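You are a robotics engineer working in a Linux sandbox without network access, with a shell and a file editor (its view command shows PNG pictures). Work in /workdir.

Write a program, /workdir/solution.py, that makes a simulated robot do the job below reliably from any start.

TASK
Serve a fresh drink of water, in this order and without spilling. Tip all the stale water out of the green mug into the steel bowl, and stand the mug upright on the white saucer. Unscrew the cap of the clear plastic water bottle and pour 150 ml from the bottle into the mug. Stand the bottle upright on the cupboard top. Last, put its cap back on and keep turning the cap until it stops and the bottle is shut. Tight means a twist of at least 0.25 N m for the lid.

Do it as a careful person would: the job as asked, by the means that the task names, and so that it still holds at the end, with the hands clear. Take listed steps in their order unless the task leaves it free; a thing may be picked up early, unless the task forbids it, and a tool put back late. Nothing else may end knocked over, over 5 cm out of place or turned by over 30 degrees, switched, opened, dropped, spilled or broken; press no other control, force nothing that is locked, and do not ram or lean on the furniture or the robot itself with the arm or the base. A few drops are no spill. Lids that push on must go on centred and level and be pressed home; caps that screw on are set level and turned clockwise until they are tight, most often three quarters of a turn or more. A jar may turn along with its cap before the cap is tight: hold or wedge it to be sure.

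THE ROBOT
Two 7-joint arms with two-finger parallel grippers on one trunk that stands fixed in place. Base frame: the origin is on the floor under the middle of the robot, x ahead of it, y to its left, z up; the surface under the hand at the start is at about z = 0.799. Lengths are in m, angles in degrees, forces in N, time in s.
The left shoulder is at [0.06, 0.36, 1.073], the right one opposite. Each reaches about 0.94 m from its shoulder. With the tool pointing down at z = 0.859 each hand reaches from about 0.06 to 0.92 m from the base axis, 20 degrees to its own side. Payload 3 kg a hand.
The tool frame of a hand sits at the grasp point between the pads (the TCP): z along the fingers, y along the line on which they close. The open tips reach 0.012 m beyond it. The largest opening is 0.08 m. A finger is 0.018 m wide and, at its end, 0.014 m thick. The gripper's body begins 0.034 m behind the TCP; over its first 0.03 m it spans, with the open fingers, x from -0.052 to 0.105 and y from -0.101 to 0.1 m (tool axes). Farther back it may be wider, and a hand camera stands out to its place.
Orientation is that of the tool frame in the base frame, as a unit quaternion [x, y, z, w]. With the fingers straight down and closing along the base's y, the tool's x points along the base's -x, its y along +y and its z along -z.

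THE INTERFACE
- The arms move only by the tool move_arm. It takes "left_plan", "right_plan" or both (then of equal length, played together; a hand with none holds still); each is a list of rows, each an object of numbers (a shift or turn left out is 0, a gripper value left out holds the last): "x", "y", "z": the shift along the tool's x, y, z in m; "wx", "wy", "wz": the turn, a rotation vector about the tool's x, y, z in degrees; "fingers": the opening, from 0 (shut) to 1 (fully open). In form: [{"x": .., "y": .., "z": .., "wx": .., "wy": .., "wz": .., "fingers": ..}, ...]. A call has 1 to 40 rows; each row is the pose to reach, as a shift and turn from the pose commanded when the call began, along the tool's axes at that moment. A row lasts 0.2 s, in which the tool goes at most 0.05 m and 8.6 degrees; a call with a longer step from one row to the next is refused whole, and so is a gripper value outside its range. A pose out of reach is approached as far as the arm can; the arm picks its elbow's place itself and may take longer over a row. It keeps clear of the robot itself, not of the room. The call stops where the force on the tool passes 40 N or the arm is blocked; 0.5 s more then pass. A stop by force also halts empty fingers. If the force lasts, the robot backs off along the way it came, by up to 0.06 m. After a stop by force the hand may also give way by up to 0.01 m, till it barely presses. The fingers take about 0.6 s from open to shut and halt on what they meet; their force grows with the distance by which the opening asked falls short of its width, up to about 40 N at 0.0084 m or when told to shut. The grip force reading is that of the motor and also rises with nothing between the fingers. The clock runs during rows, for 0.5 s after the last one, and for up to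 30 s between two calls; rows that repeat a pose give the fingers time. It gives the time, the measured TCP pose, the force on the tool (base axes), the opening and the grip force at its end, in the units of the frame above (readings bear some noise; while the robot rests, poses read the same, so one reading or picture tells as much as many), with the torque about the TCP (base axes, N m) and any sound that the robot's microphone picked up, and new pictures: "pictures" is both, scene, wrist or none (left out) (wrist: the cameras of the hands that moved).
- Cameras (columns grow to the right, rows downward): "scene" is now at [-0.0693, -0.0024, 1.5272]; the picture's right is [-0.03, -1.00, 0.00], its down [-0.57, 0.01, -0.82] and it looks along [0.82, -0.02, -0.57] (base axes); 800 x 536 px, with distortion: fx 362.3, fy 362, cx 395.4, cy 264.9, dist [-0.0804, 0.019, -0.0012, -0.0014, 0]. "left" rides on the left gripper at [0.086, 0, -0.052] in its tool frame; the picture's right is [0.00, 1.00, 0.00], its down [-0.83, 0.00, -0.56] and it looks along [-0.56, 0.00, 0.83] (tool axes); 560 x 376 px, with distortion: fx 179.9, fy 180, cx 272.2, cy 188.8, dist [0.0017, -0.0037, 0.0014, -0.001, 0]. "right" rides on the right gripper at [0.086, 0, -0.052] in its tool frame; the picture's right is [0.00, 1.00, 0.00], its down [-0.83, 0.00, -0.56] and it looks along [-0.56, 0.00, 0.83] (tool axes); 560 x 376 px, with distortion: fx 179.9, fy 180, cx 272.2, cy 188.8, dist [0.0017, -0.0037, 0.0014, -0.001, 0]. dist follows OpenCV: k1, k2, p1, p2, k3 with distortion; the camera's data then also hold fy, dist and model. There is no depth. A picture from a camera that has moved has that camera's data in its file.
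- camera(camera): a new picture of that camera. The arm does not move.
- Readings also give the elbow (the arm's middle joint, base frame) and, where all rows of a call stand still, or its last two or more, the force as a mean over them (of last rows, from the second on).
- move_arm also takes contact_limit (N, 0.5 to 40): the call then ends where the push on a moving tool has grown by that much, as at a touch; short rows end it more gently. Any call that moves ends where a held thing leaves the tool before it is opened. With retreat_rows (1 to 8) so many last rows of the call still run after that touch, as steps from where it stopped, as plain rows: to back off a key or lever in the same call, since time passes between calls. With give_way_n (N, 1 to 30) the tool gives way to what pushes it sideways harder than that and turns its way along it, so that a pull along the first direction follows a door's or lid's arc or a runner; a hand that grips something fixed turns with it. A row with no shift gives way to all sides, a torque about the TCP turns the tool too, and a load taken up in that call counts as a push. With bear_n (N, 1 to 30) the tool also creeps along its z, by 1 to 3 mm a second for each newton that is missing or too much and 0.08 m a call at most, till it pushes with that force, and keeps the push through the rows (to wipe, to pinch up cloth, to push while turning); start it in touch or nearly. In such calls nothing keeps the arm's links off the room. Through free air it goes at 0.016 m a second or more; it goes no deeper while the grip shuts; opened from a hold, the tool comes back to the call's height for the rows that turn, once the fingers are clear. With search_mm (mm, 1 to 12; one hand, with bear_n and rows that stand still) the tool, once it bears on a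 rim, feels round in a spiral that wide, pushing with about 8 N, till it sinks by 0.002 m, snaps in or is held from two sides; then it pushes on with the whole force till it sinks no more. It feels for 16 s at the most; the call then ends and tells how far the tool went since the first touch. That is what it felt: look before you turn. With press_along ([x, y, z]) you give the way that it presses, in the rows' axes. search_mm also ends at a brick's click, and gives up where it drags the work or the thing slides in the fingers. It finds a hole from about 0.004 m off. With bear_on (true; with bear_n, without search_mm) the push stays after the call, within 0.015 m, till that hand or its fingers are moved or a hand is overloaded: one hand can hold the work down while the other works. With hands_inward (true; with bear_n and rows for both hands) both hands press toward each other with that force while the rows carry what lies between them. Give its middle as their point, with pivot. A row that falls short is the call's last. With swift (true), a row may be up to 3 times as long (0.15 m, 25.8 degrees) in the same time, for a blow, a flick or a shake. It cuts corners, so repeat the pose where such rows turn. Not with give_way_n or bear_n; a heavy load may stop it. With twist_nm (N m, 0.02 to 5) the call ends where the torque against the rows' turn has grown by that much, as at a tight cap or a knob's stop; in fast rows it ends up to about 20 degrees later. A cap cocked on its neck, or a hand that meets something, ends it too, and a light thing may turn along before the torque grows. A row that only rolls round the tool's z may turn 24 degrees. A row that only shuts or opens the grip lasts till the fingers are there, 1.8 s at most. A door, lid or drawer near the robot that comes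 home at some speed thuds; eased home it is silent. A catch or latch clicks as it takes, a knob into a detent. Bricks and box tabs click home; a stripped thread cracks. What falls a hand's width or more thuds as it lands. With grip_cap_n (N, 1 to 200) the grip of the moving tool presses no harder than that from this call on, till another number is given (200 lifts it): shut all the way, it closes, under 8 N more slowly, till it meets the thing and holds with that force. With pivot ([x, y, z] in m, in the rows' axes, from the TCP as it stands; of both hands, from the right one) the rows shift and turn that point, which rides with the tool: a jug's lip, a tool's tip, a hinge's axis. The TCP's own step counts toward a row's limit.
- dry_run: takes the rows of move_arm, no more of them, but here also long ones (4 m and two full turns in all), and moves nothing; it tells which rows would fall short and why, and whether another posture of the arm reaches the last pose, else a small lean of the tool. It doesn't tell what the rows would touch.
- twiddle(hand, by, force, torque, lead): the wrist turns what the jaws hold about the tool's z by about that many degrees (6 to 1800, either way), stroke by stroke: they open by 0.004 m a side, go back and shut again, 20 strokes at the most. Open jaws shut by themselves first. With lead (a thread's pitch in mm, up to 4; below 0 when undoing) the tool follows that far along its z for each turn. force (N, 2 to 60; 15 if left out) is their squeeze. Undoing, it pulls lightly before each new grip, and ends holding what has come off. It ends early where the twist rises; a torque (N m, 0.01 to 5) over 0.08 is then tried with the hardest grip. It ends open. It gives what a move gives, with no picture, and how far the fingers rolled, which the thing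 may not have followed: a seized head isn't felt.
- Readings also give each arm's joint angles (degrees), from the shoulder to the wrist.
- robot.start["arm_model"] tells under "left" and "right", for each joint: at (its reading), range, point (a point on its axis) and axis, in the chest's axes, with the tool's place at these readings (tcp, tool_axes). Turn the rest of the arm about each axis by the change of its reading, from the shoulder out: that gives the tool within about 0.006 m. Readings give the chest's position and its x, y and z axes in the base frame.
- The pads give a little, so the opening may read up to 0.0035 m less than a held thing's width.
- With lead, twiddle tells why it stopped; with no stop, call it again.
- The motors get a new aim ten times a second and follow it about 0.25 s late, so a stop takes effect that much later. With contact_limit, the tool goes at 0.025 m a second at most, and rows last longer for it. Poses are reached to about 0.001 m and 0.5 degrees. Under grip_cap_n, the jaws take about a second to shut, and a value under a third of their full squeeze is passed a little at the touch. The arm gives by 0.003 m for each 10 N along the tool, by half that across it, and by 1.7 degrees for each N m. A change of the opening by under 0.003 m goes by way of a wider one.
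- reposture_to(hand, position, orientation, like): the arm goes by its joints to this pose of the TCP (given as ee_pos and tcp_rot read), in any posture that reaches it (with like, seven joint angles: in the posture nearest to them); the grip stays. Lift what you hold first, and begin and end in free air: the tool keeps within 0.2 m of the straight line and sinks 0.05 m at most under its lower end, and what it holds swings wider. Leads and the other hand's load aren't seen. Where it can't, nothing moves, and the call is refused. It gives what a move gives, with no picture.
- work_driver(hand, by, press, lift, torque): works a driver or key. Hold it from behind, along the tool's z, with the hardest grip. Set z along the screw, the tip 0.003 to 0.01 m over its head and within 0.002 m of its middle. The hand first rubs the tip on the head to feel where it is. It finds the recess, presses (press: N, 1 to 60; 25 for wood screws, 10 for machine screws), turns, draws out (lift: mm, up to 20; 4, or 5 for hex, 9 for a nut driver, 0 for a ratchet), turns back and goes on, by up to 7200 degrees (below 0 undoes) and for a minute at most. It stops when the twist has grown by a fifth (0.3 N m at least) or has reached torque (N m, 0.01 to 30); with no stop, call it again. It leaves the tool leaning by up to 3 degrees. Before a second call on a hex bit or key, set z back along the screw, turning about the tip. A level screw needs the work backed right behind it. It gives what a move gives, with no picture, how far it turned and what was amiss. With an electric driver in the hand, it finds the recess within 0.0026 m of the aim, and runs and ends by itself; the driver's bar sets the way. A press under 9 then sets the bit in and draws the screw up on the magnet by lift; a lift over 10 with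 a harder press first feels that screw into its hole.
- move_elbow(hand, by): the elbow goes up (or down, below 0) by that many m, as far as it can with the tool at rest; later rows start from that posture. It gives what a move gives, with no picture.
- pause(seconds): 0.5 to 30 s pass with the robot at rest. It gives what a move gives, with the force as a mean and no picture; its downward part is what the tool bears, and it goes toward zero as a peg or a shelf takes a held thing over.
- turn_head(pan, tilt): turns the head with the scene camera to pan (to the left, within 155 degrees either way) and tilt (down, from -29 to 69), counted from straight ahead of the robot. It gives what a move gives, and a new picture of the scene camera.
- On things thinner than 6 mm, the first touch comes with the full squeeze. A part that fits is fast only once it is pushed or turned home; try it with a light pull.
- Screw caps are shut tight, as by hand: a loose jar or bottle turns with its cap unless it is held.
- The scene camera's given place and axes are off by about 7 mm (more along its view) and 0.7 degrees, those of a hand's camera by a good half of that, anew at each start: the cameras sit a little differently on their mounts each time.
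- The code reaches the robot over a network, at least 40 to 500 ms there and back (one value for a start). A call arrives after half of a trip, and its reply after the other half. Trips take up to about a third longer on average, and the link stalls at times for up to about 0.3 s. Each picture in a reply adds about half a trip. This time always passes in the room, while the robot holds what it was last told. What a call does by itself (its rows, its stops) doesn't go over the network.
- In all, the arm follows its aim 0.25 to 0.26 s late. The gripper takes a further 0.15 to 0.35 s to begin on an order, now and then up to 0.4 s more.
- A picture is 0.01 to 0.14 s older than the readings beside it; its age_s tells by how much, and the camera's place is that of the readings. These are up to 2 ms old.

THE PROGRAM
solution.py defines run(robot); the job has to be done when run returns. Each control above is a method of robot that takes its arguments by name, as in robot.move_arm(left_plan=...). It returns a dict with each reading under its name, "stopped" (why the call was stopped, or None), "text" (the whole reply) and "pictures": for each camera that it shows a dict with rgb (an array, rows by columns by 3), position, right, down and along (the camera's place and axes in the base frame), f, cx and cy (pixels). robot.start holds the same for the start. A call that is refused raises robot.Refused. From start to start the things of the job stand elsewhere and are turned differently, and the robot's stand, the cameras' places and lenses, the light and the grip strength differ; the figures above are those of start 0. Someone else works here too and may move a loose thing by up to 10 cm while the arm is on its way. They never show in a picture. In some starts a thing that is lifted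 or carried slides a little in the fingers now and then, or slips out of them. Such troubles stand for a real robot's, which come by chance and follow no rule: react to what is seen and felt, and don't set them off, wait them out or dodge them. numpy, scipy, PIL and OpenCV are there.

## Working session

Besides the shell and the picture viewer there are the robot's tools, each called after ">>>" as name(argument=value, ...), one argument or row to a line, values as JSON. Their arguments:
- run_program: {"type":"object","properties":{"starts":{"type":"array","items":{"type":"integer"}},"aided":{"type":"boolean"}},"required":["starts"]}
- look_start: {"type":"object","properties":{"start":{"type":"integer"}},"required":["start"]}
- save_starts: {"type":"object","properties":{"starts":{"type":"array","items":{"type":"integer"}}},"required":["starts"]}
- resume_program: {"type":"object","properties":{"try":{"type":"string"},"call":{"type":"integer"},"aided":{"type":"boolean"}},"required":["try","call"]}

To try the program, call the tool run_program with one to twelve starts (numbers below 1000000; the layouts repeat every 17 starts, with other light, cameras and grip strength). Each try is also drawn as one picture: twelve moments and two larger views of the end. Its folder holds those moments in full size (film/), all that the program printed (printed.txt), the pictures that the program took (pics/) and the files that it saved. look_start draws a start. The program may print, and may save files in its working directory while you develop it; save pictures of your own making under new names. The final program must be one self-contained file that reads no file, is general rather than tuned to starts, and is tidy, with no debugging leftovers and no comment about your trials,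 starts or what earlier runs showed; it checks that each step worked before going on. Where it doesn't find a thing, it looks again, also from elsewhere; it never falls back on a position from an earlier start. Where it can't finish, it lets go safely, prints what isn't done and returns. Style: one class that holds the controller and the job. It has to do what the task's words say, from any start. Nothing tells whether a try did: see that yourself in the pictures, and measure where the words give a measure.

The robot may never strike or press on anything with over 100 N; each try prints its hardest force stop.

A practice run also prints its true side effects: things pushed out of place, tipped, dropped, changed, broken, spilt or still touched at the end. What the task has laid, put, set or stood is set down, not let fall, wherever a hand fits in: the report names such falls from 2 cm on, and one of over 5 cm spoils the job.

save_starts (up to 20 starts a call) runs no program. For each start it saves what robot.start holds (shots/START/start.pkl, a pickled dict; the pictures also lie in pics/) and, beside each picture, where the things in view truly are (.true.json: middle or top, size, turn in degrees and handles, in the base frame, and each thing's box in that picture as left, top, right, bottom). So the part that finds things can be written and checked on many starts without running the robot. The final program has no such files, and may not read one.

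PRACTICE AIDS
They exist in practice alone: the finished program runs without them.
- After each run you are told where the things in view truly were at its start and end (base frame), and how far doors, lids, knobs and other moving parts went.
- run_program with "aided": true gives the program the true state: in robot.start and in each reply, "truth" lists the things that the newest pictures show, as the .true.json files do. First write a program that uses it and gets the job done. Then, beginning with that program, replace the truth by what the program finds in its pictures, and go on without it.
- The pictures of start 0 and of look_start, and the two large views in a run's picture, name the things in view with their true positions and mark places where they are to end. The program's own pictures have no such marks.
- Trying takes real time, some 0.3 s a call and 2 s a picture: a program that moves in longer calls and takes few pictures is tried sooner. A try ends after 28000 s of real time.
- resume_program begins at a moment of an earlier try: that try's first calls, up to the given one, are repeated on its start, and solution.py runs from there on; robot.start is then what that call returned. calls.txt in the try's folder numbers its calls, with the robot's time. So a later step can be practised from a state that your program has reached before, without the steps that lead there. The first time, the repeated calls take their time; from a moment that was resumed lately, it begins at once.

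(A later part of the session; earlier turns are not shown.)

```bash
cd /workdir/dev; for f in sight0.py aid.py dry.py build.py fake.py all.sh mont.py lg.sh slips.py; do echo "=== $f"; cat $f; done
```

```text
=== sight0.py
    # truth-based stand-in
    def init_sight(self):
        self.truth = {}
    def snap(self, camera, tag=''):
        reply = self.call('camera', camera=camera)
        T = reply.get('truth') or []
        if isinstance(T, dict): T = T['things']
        self.truth.update({t['name']: t for t in T})
        return reply
    def adopt(self, names):
        T = self.truth
        for n in names:
            if n == 'mug':
                m = T['mug']; self.places[n] = np.r_[np.array(m['centre'][:2]) - 0.019 * toward(m['yaw']), m['foot_top_z'][0] - TABLE if m['foot_top_z'][0] < 0.81 else 0, m['yaw']]
            else:
                t = T[{'bowl': 'steel bowl', 'saucer': 'saucer', 'bottle': 'water bottle'}[n]]
                self.places[n] = np.r_[t['centre'][:2], 0, 0]
    def look(self, names, hands):
        for h in hands: self.snap(h, '+'.join(names))
        self.adopt(names)
    def look_at_neck(self, tag):
        self.snap('right', 'neck_' + tag)
    def confirm_between_fingers(self, plan):
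        self.aim(plan)
    def is_bare(self, spots, name):
        return np.ones(len(spots), bool)
    def survey(self):
        T = self.robot.start['truth']
        if isinstance(T, dict): T = T['things']
        self.truth.update({t['name']: t for t in T})
        self.fixtures = [(0.8, 0, 0.25, 0.8, 0, TABLE)]
        self.watch('left', (0.68, 0.06)); self.watch('right', (0.68, 0.06))
        self.look(['mug', 'bowl', 'saucer', 'bottle'], ['left', 'right', 'scene'])
        x, y = self.truth['cupboard top']['top'][:2]
        self.front = x - 0.21
        self.places['kettle'] = np.array([x + 0.04, y + 0.448, 0, -90])
        self.fixtures = [(x, y, 0.226, 0.6, 0, TABLE), (x + 0.73, 0, 0.5, 2, 0, 3), (0, 0, 0, 0, 0.15, 1.6),
                         (x - 0.08, y - 0.17, 0.07, 0.07, 0, 0.9), (x - 0.08, y - 0.17, 0, 0, 0.045, 0.925)]
=== aid.py
import pickle, time, sys, traceback
np.set_printoptions(precision=4, suppress=True, linewidth=200)


class Logged:
    def __init__(s, robot):
        s._r = robot; s._log = open('log.txt', 'w'); s._n = 0; s._t0 = time.time(); s.W = None; s._last = {}; s._tr = {}
    def __getattr__(s, n):
        f = getattr(s._r, n)
        if not callable(f) or n == 'Refused': return f
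        def g(**kw):
            names = [fr.name for fr in traceback.extract_stack()[:-1] if fr.name not in ('call', 'move', 'run', 'do_job', 'snap', 'picture', 'follow')][-3:]
            r = f(**kw); s._n += 1; s._last.update(r); L = s._last
            h = kw.get('hand') or ('left' if 'left_plan' in kw else 'right' if 'right_plan' in kw else None)
            line = '%3d w%4.0f t%6.1f %-9s %-45s' % (s._n, time.time() - s._t0, L.get('t', 0), n[:9], '/'.join(names))
            if h: line += ' %s p%s q%s F%s w%.4f' % (h[0], L[h + '_ee_pos'], [round(v) for v in L[h + '_joint angles']], L[h + '_contact_force'], L[h + '_gripper_width'])
            if n == 'pause': line += ' %s L%s R%s' % (kw['seconds'], L.get('left_mean force'), L.get('right_mean force'))
            if r.get('stopped'): line += ' STOP ' + r['stopped'][:110]
            for t in r['text'].split('\n'):
                if t.startswith(('heard', 'fingers rolled', 'strokes')) or 'went since' in t or 'short' in t or 'fell' in t: line += ' | ' + t[:130]
            T = r.get('truth') or []
            if isinstance(T, dict): T = T['things']
            for t in T:
                if t['name'] in ('mug', 'water bottle', 'lid', 'saucer', 'steel bowl'):
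                    v = (t['centre'], t['yaw'], t['tilt'], {k: x for k, x in t.items() if k not in ('name', 'centre', 'yaw', 'tilt', 'size', 'box', 'handles', 'foot_top_z')})
                    if s._tr.get(t['name']) != v: line += '\n            %s %s' % (t['name'], v); s._tr[t['name']] = v
            s._log.write(line + '\n'); s._log.flush()
            for cam, p in r.get('pictures', {}).items():
                d = dict(p); d['png'] = cv2.imencode('.png', d.pop('rgb'))[1]; d['truth'] = T; d['cam'] = cam; d['where'] = names
                d['read'] = {k: v for k, v in L.items() if k not in ('pictures', 'text', 'truth')}
                d['places'] = {k: v.copy() for k, v in s.W.places.items()}; d['holds'] = {k: dict(vars(v)) for k, v in s.W.holds.items()}
                pickle.dump(d, open('p%03d_%s.pkl' % (s._n, cam), 'wb'))
            return r
        return g


def run(robot):
    robot = Logged(robot)
    robot._last.update(robot.start)
    pickle.dump(robot.start, open('start.pkl', 'wb'))
    robot.W = Waiter(robot)
    robot.W.do_job()
=== dry.py


class Dry(Waiter):
    """No pouring, more pictures."""
    def travel(self, hand, goal):
        path = self.way_to(hand, goal)
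        if path is None:
            raise RuntimeError(f'there is no free way for the {hand} hand')
        if len(path) > 12 and path[0][2, 3] > path[-1][2, 3] + 0.15:
            k = len(path) // 2
            self.follow(hand, path[1:k], fingers=self.free_opening(hand))
            self.snap(hand)
            path = path[k - 1:]
        self.follow(hand, path[1:] if len(path) > 1 else path, fingers=self.free_opening(hand))

    def empty_mug(self, hand):
        self.look(['bowl', 'saucer', 'bottle'], ['left', 'right', 'scene'])
        pour = self.carry_to(hand, 'bowl', lambda: self.mug_pours(hand, self.holds[hand]))
        self.snap(hand)
        self.mug_emptied = True

    def serve_water(self):
        self.watch('right', MIDDLE)
        self.look(['mug', 'bottle'], ['right', 'scene'])
        work = self.take_bottle()
        self.snap('left')
        place = np.r_[self.places['bottle'][:3], 45]
        waiting = self.hold(CAP_GRIP @ shift(z=-0.035), 0.06)
        entry = frame(self.overhead('right', waiting, place)) @ waiting.grip
        joints, strain = self.best_posture('right', [entry, frame(place) @ CAP_GRIP], ['bottle'])
        self.rise('right')
        self.reposture('right', entry, joints)
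        self.holds['right'] = waiting
        self.travel('right', place)
        self.look(['bottle'], ['right'])
        self.poured = 1


def run(robot):
    robot = Logged(robot)
    robot._last.update(robot.start)
    pickle.dump(robot.start, open('start.pkl', 'wb'))
    robot.W = Dry(robot)
    robot.W.do_job()
=== build.py
import sys
def build(sight='sight0.py', aid=None):
    s=open('/workdir/dev/job.py').read().replace('#SIGHT\n',open('/workdir/dev/'+sight).read())
    if aid: s+='\n\n'+open('/workdir/dev/'+aid).read()
    return s
if __name__=='__main__':
    open('/workdir/solution.py','w').write(build(*sys.argv[1:]))
=== fake.py
import sys,pickle,time,math,numpy as np
from build import build
from lay import layout
from scipy.spatial.transform import Rotation
G={}; exec(compile(build('sight0.py'),'job','exec'),G); globals().update({k:v for k,v in G.items() if not k.startswith('__')})
np.set_printoptions(precision=3,suppress=True,linewidth=200)
class Fake:
    class Refused(Exception): pass
    def __init__(s,k,lay=None,verbose=True):
        s.start=pickle.load(open(f'/workdir/shots/{k}/start.pkl','rb')); s.L=L=lay or layout(k); s.v=verbose
        s.obj={'mug':frame((*L['mug'],0,L['yaw'])),'bottle':frame((*L['bottle'],0,0))}
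        s.q={h:np.radians([s.start[h+'_joint angles']]) for h in OTHER}; s.w={h:0.08 for h in OTHER}; s.held={h:None for h in OTHER}
        s.t=0; s.out=0; s.start['truth']=s.truth(); s.capoff=False; s.minmargin=99; s.mingap=9; s.ev=[]; s.maxlift={}
    def truth(s):
        m=s.obj['mug']; y=bearing(m[:3,0]); L=s.L
        return [dict(name='mug',centre=list(m[:2,3]+0.019*toward(y)),yaw=y,foot_top_z=[m[2,3]]),dict(name='water bottle',centre=list(s.obj['bottle'][:2,3])),dict(name='steel bowl',centre=L['bowl']),dict(name='saucer',centre=L['saucer']),dict(name='cupboard top',top=L['cup'])]
    def pose(s,h): return s.W.forward(h,s.q[h])[0][0]
    def reply(s,stopped=None,**kw):
        r=dict(t=s.t,stopped=stopped,text='',pictures={},**kw)
        for h in OTHER:
            P=s.pose(h); r[h+'_ee_pos']=list(P[:3,3]); r[h+'_tcp_rot']=list(Rotation.from_matrix(P[:3,:3]).as_quat()); r[h+'_joint angles']=list(np.degrees(s.q[h][0])); r[h+'_gripper_width']=s.w[h]
            r[h+'_mean force']=[0,0,-(4.1-s.out*.00981) if s.held[h] else 0]; r[h+'_grip_force']=40 if s.w[h]<0.079 else 0
        return r
    def camera(s,camera): return dict(truth=s.truth(),pictures={})
    def pause(s,seconds): s.t+=seconds; return s.reply()
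    def twiddle(s,hand,by,**kw):
        s.t+=20; P=s.pose(hand)
        if by<0:
            while s.q[hand][0,6]>np.radians(-190):
                P=P@turn('z',-5); s.q[hand],ok=s.W.solve(hand,P,s.q[hand],20)
            s.q[hand],ok=s.W.solve(hand,shift(z=0.008)@P,s.q[hand],20); s.capoff=True
        else: s.w[hand]=0.039
        r=s.reply(); r['text']='the twist at the wrist rose to the torque asked for'; return r
    def reposture_to(s,hand,position,orientation,like):
        q0=s.q[hand]; s.q[hand]=np.radians([like]); s.t+=3.4
        Q=q0+np.linspace(0,1,20)[:,None]*(s.q[hand]-q0); T=s.W.forward(hand,Q)[0]
        g=min(s.W.clearance(T,s.W.hold(DOWNWARD)).min(),s.W.gap(*s.W.arm_spheres(hand,Q),s.W.blocks()).min())
        if s.v: print('   repo',hand,np.array(position),np.round(like),'gap %.3f'%g,'zmin %.3f'%T[:,2,3].min())
        if g<0.02: s.ev.append('repo gap %.3f'%g)
        return s.reply()
    def move_arm(s,left_plan=None,right_plan=None,contact_limit=None,**kw):
        h='left' if left_plan else 'right'; plan=left_plan or right_plan; P0=s.pose(h); s.t+=0.7; assert 1<=len(plan)<=40
        prev=P0
        for row in plan:
            D=shift(*(row.get(k,0) for k in 'xyz')); D[:3,:3]=Rotation.from_rotvec([row.get('w'+k,0) for k in 'xyz'],degrees=True).as_matrix(); P=P0@D
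            d=np.linalg.inv(prev)@P; prev=P
            assert np.linalg.norm(d[:3,3])<=0.05 and (np.degrees(Rotation.from_matrix(d[:3,:3]).magnitude())<=8.6 or set(row)=={'wz'})
            s.q[h],ok=s.W.solve(h,P,s.q[h],30); s.t+=0.2
            a=s.W.arms[h]; m=np.degrees(np.minimum(s.q[h]-a.low,a.high-s.q[h])); 
            if m.min()<s.minmargin: s.minmargin=m.min(); s.mj=(h,int(m.argmin())+1,round(s.t))
            if not ok[0]: s.ev.append('short %s t%.0f %s %s'%(h,s.t,P[:3,3],np.degrees(s.q[h][0]).round())); break
            if 'fingers' in row:
                f=row['fingers']*0.08
                if f>0.001:
                    s.w[h]=f
                    if s.held[h]: s.obj[s.held[h][0]]=frame(np.r_[s.obj[s.held[h][0]][:2,3],s.obj[s.held[h][0]][2,3]-TABLE,bearing(s.obj[s.held[h][0]][:3,0])]); s.held[h]=None
                else:
                    s.w[h]=0
                    for n,o in s.obj.items():
                        r=P[:3,3]-o[:3,3]; rr=np.hypot(*r[:2])
                        if n=='bottle' and rr<0.01 and r[2]>0.2: s.w[h]=0.0305
                        elif rr<0.045 and r[2]<0.13: s.w[h]=0.06 if n=='bottle' else 0.078 if rr<0.015 else 0.006; s.held[h]=(n,np.linalg.inv(P)@o)
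                    if s.v: print('   grip',h,s.w[h],P[:3,3],np.degrees(s.q[h][0]).round())
            if s.held[h]:
                n,rel=s.held[h]; o=s.obj[n]=P@rel; tilt=np.degrees(np.arccos(np.clip(o[2,2],-1,1)))
                if tilt<1: s.maxlift[n]=max(s.maxlift.get(n,0),round(float(o[2,3]-TABLE),3))
                if n=='bottle': s.out=max(s.out,(tilt-79.3)*24)
                lvl=TABLE+(0.006 if np.linalg.norm(o[:2,3]-s.L['saucer'])<0.03 else 0)
                if contact_limit and o[2,3]<lvl and P[2,3]<P0[2,3]:
                    s.q[h],ok=s.W.solve(h,shift(z=lvl-o[2,3])@P,s.q[h],30); s.obj[n]=s.pose(h)@rel; 
                    if s.v: print('   down',n,s.obj[n][:3,3],'%.0f'%bearing(o[:3,0]),np.degrees(s.q[h][0]).round())
                    return s.reply('touch')
            if h=='right' and s.capoff and contact_limit and abs(P[2,3]-1.021)<0.002 and abs(P0[2,3]-1.021)>0 and (P[2,3]<P0[2,3] or contact_limit==8 and getattr(s,'turned',0)): return s.reply('touch')
        if 'twist_nm' in kw: s.turned=1
        if h=='right' and contact_limit==8 and getattr(s,'turned',0): return s.reply('touch')
        return s.reply()
def go(k,lay=None,v=True):
    f=Fake(k,lay,v); W=Waiter(f); f.W=W; t=time.time()
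    G['print']=print if v else (lambda *a: f.ev.append(' '.join(map(str,a))) if str(a[0]).startswith(('Trouble','not')) else None)
    try: W.do_job()
    except RuntimeError as e: f.ev.append('FATAL '+str(e))
    print(k,'cpu %.1f sim %.0f margin %.1f'%(time.time()-t,f.t,f.minmargin),getattr(f,'mj',None),f.maxlift,f.ev[:5],flush=True)
    return f,W
if __name__=='__main__':
    for k in map(int,sys.argv[2:]): go(k,v=sys.argv[1]=='v')
=== all.sh
(python3 fake.py q 0 1 2 3 4 5 6 7 8 > /tmp/a.txt 2>&1 & python3 fake.py q 9 10 11 12 13 14 15 16 > /tmp/b.txt 2>&1; wait; cat /tmp/a.txt /tmp/b.txt)
=== mont.py
import sys,cv2,numpy as np,pickle
# mont.py out scale cols files...
out,sc,cols=sys.argv[1],float(sys.argv[2]),int(sys.argv[3]); ims=[]
for f in sys.argv[4:]:
    crop=None
    if ':' in f: f,c=f.split(':'); crop=list(map(int,c.split(',')))
    if f.endswith('pkl'):
        d=pickle.load(open(f,'rb')); im=(d['rgb'] if 'rgb' in d else cv2.imdecode(d['png'],1))[...,::-1]
    else: im=cv2.imread(f)
    if crop: im=im[crop[1]:crop[3],crop[0]:crop[2]]
    im=cv2.resize(np.ascontiguousarray(im),None,fx=sc,fy=sc,interpolation=cv2.INTER_CUBIC if sc>1 else cv2.INTER_AREA)
    cv2.putText(im,'/'.join(f.split('/')[-2:])[:-4],(3,14),0,0.45,(0,0,255),1)
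    ims.append(im)
H=max(i.shape[0] for i in ims);W=max(i.shape[1] for i in ims)
g=np.zeros((H*((len(ims)+cols-1)//cols),W*cols,3),np.uint8)
for k,i in enumerate(ims): g[k//cols*H:k//cols*H+i.shape[0],k%cols*W:k%cols*W+i.shape[1]]=i
cv2.imwrite('/workdir/dev/v/'+out+'.png',g)
=== lg.sh
# lg.sh run from to : compact log
awk -v a=$2 -v b=$3 '/^ *[0-9]+ w/{n=$1} n>=a&&n<=b' /workdir/runs/$1/log.txt | sed -e 's/<module>\///; s/  */ /g; s/, {})//; s/, /,/g' | cut -c1-${4:-170}
=== slips.py
# where held things sit relative to the hand, and unexplained jumps
import re,glob,sys,numpy as np
for f in sorted(glob.glob('/workdir/runs/%s*/log.txt'%sys.argv[1])):
    pos={};hand={};out=[];call=None
    L=open(f).read().split('\n')
    for l in L:
        m=re.match(r' *(\d+) w.*? t *([\d.]+) (\w+) +(\S+)(?: +([lr]) p\[(.*?)\].* w([\d.]+))?',l)
        if m:
            call=m.group(1),m.group(4).split('/')[-2:]
            if m.group(5): hand[m.group(5)]=(np.array(eval(m.group(6))),float(m.group(7)))
            continue
        m=re.match(r' +(mug|water bottle|saucer|steel bowl|lid) (.*)',l)
        if m:
            c,yaw,tilt,_=eval(m.group(2)); n=m.group(1); c=np.array(c)
            near=[(h,p) for h,(p,w) in hand.items() if np.linalg.norm(p-c)<0.07 and w<0.0792]
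            if n in pos and n!='lid':
                if near and n in('mug','water bottle'):
                    dz=c[2]-near[0][1][2]; exp=-0.023 if n=='mug' else 0.036
                    if abs(dz-exp)>0.005 or tilt>4: out.append('%s %s %s dz %.3f tilt %d'%(call[0],call[1][-1],n,dz-exp,tilt))
                elif np.linalg.norm(c-pos[n])>0.004: out.append('%s %s %s MOVED %s'%(call[0],call[1][-1],n,(c-pos[n]).round(3)))
            pos[n]=c
    print(f.split('/')[-2],out[:6])
```

```bash
cd /workdir/dev; export OMP_NUM_THREADS=1; ls ../runs; ls ../runs/007_start18; ls /tmp/*.pkl; python3 mont.py a 1 3 $(ls ../runs/007_start18/p0*.pkl | head -12)
```

```text
002_start0
003_start1
003_start11
003_start4
004_start1
005_start1
006_start17
007_start18
007_start19
007_start20
007_start21
007_start22
007_start23
008_start24
008_start25
008_start26
008_start27
008_start28
008_start29
008_start30
008_start31
008_start32
008_start33
008_start34
008_start35
calls.txt
film
film.png
log.txt
p003_left.pkl
p004_right.pkl
p005_scene.pkl
p007_left.pkl
p009_left.pkl
p011_left.pkl
p014_left.pkl
p022_left.pkl
p026_right.pkl
p028_right.pkl
p030_right.pkl
p033_right.pkl
p038_left.pkl
p039_right.pkl
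p040_scene.pkl
p042_left.pkl
p043_right.pkl
p045_left.pkl
p050_left.pkl
p051_right.pkl
p054_right.pkl
p055_scene.pkl
p057_left.pkl
p059_left.pkl
p061_left.pkl
p064_left.pkl
p073_left.pkl
p076_right.pkl
pics
printed.txt
solution.py
start.pkl
/tmp/D.pkl
/tmp/R.pkl
```

View /workdir/dev/v/a.png

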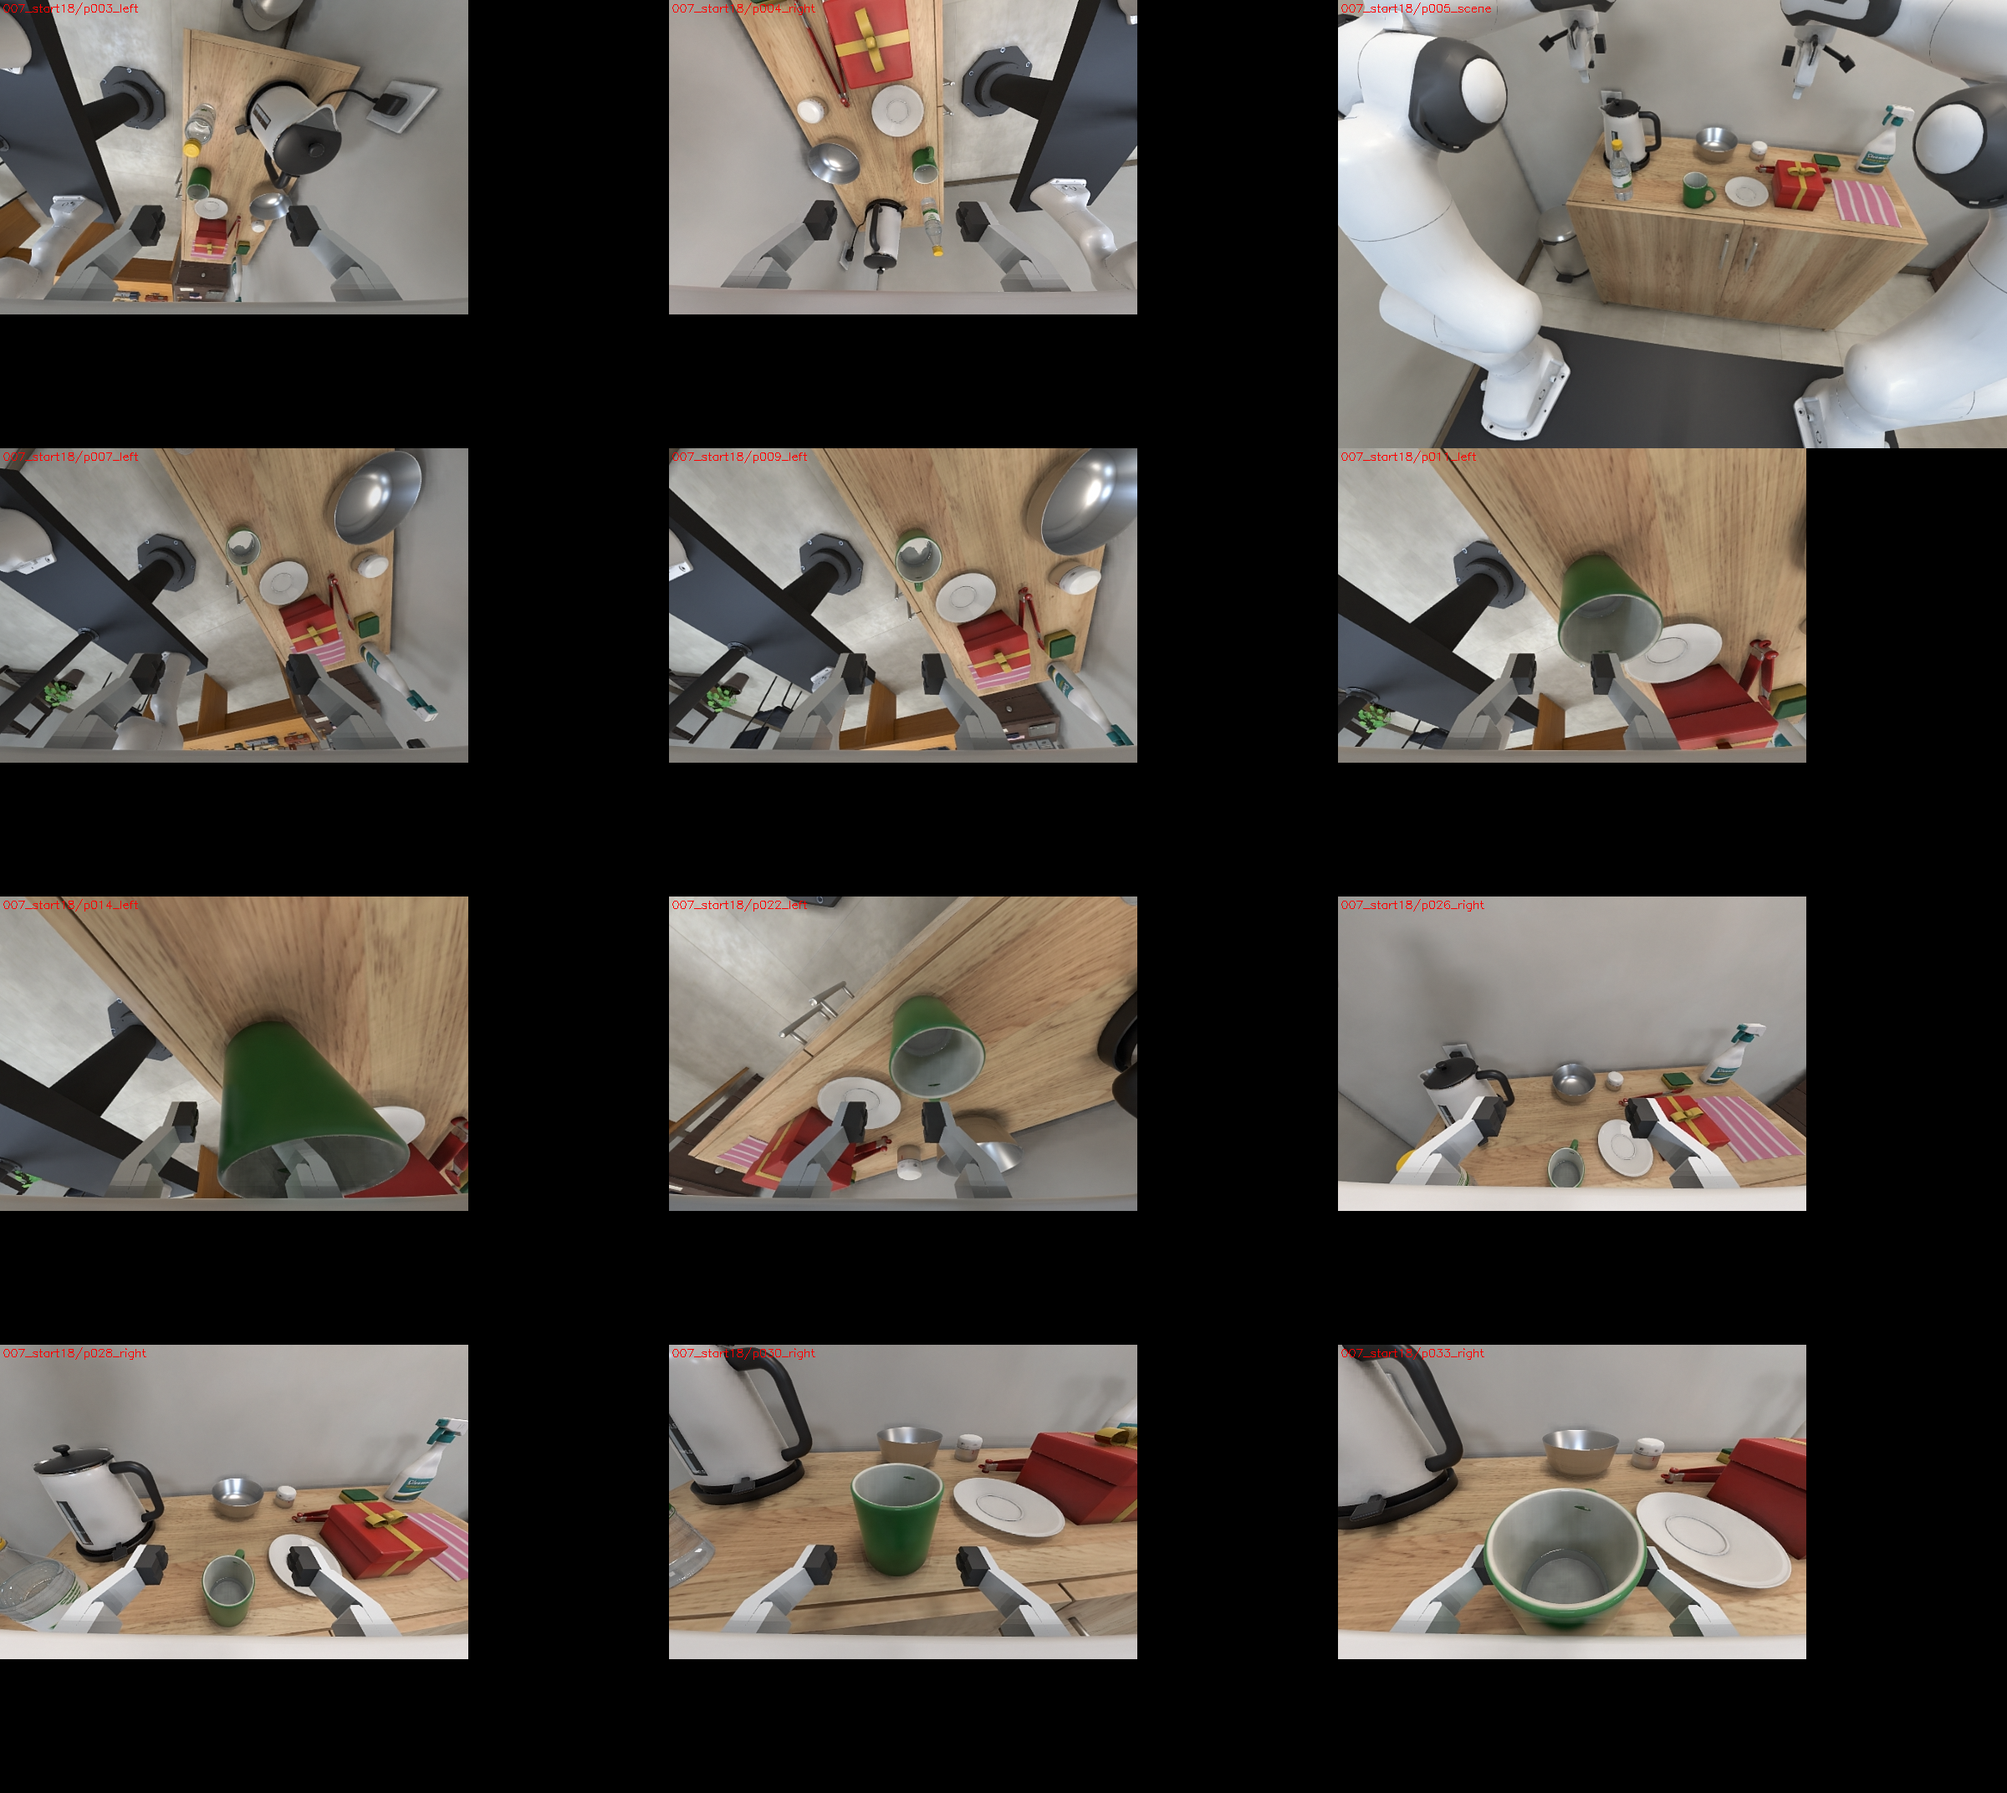

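```bash
cd /workdir/dev; export OMP_NUM_THREADS=1; ls ../runs/006_start17/*.pkl | xargs -n1 basename | tr '\n' ' '; python3 mont.py a 1 3 $(ls ../runs/006_start17/p[0-9]*.pkl | tail -9)
```

```text
p005_left.pkl p006_right.pkl p007_scene.pkl p009_right.pkl p011_right.pkl p014_right.pkl p022_right.pkl p025_right.pkl p027_right.pkl p030_right.pkl p035_left.pkl p036_right.pkl p038_left.pkl p044_left.pkl p049_left.pkl p050_right.pkl p054_left.pkl p056_left.pkl p059_left.pkl p070_right.pkl p076_right.pkl p078_right.pkl p082_right.pkl p084_right.pkl p109_right.pkl start.pkl 
```

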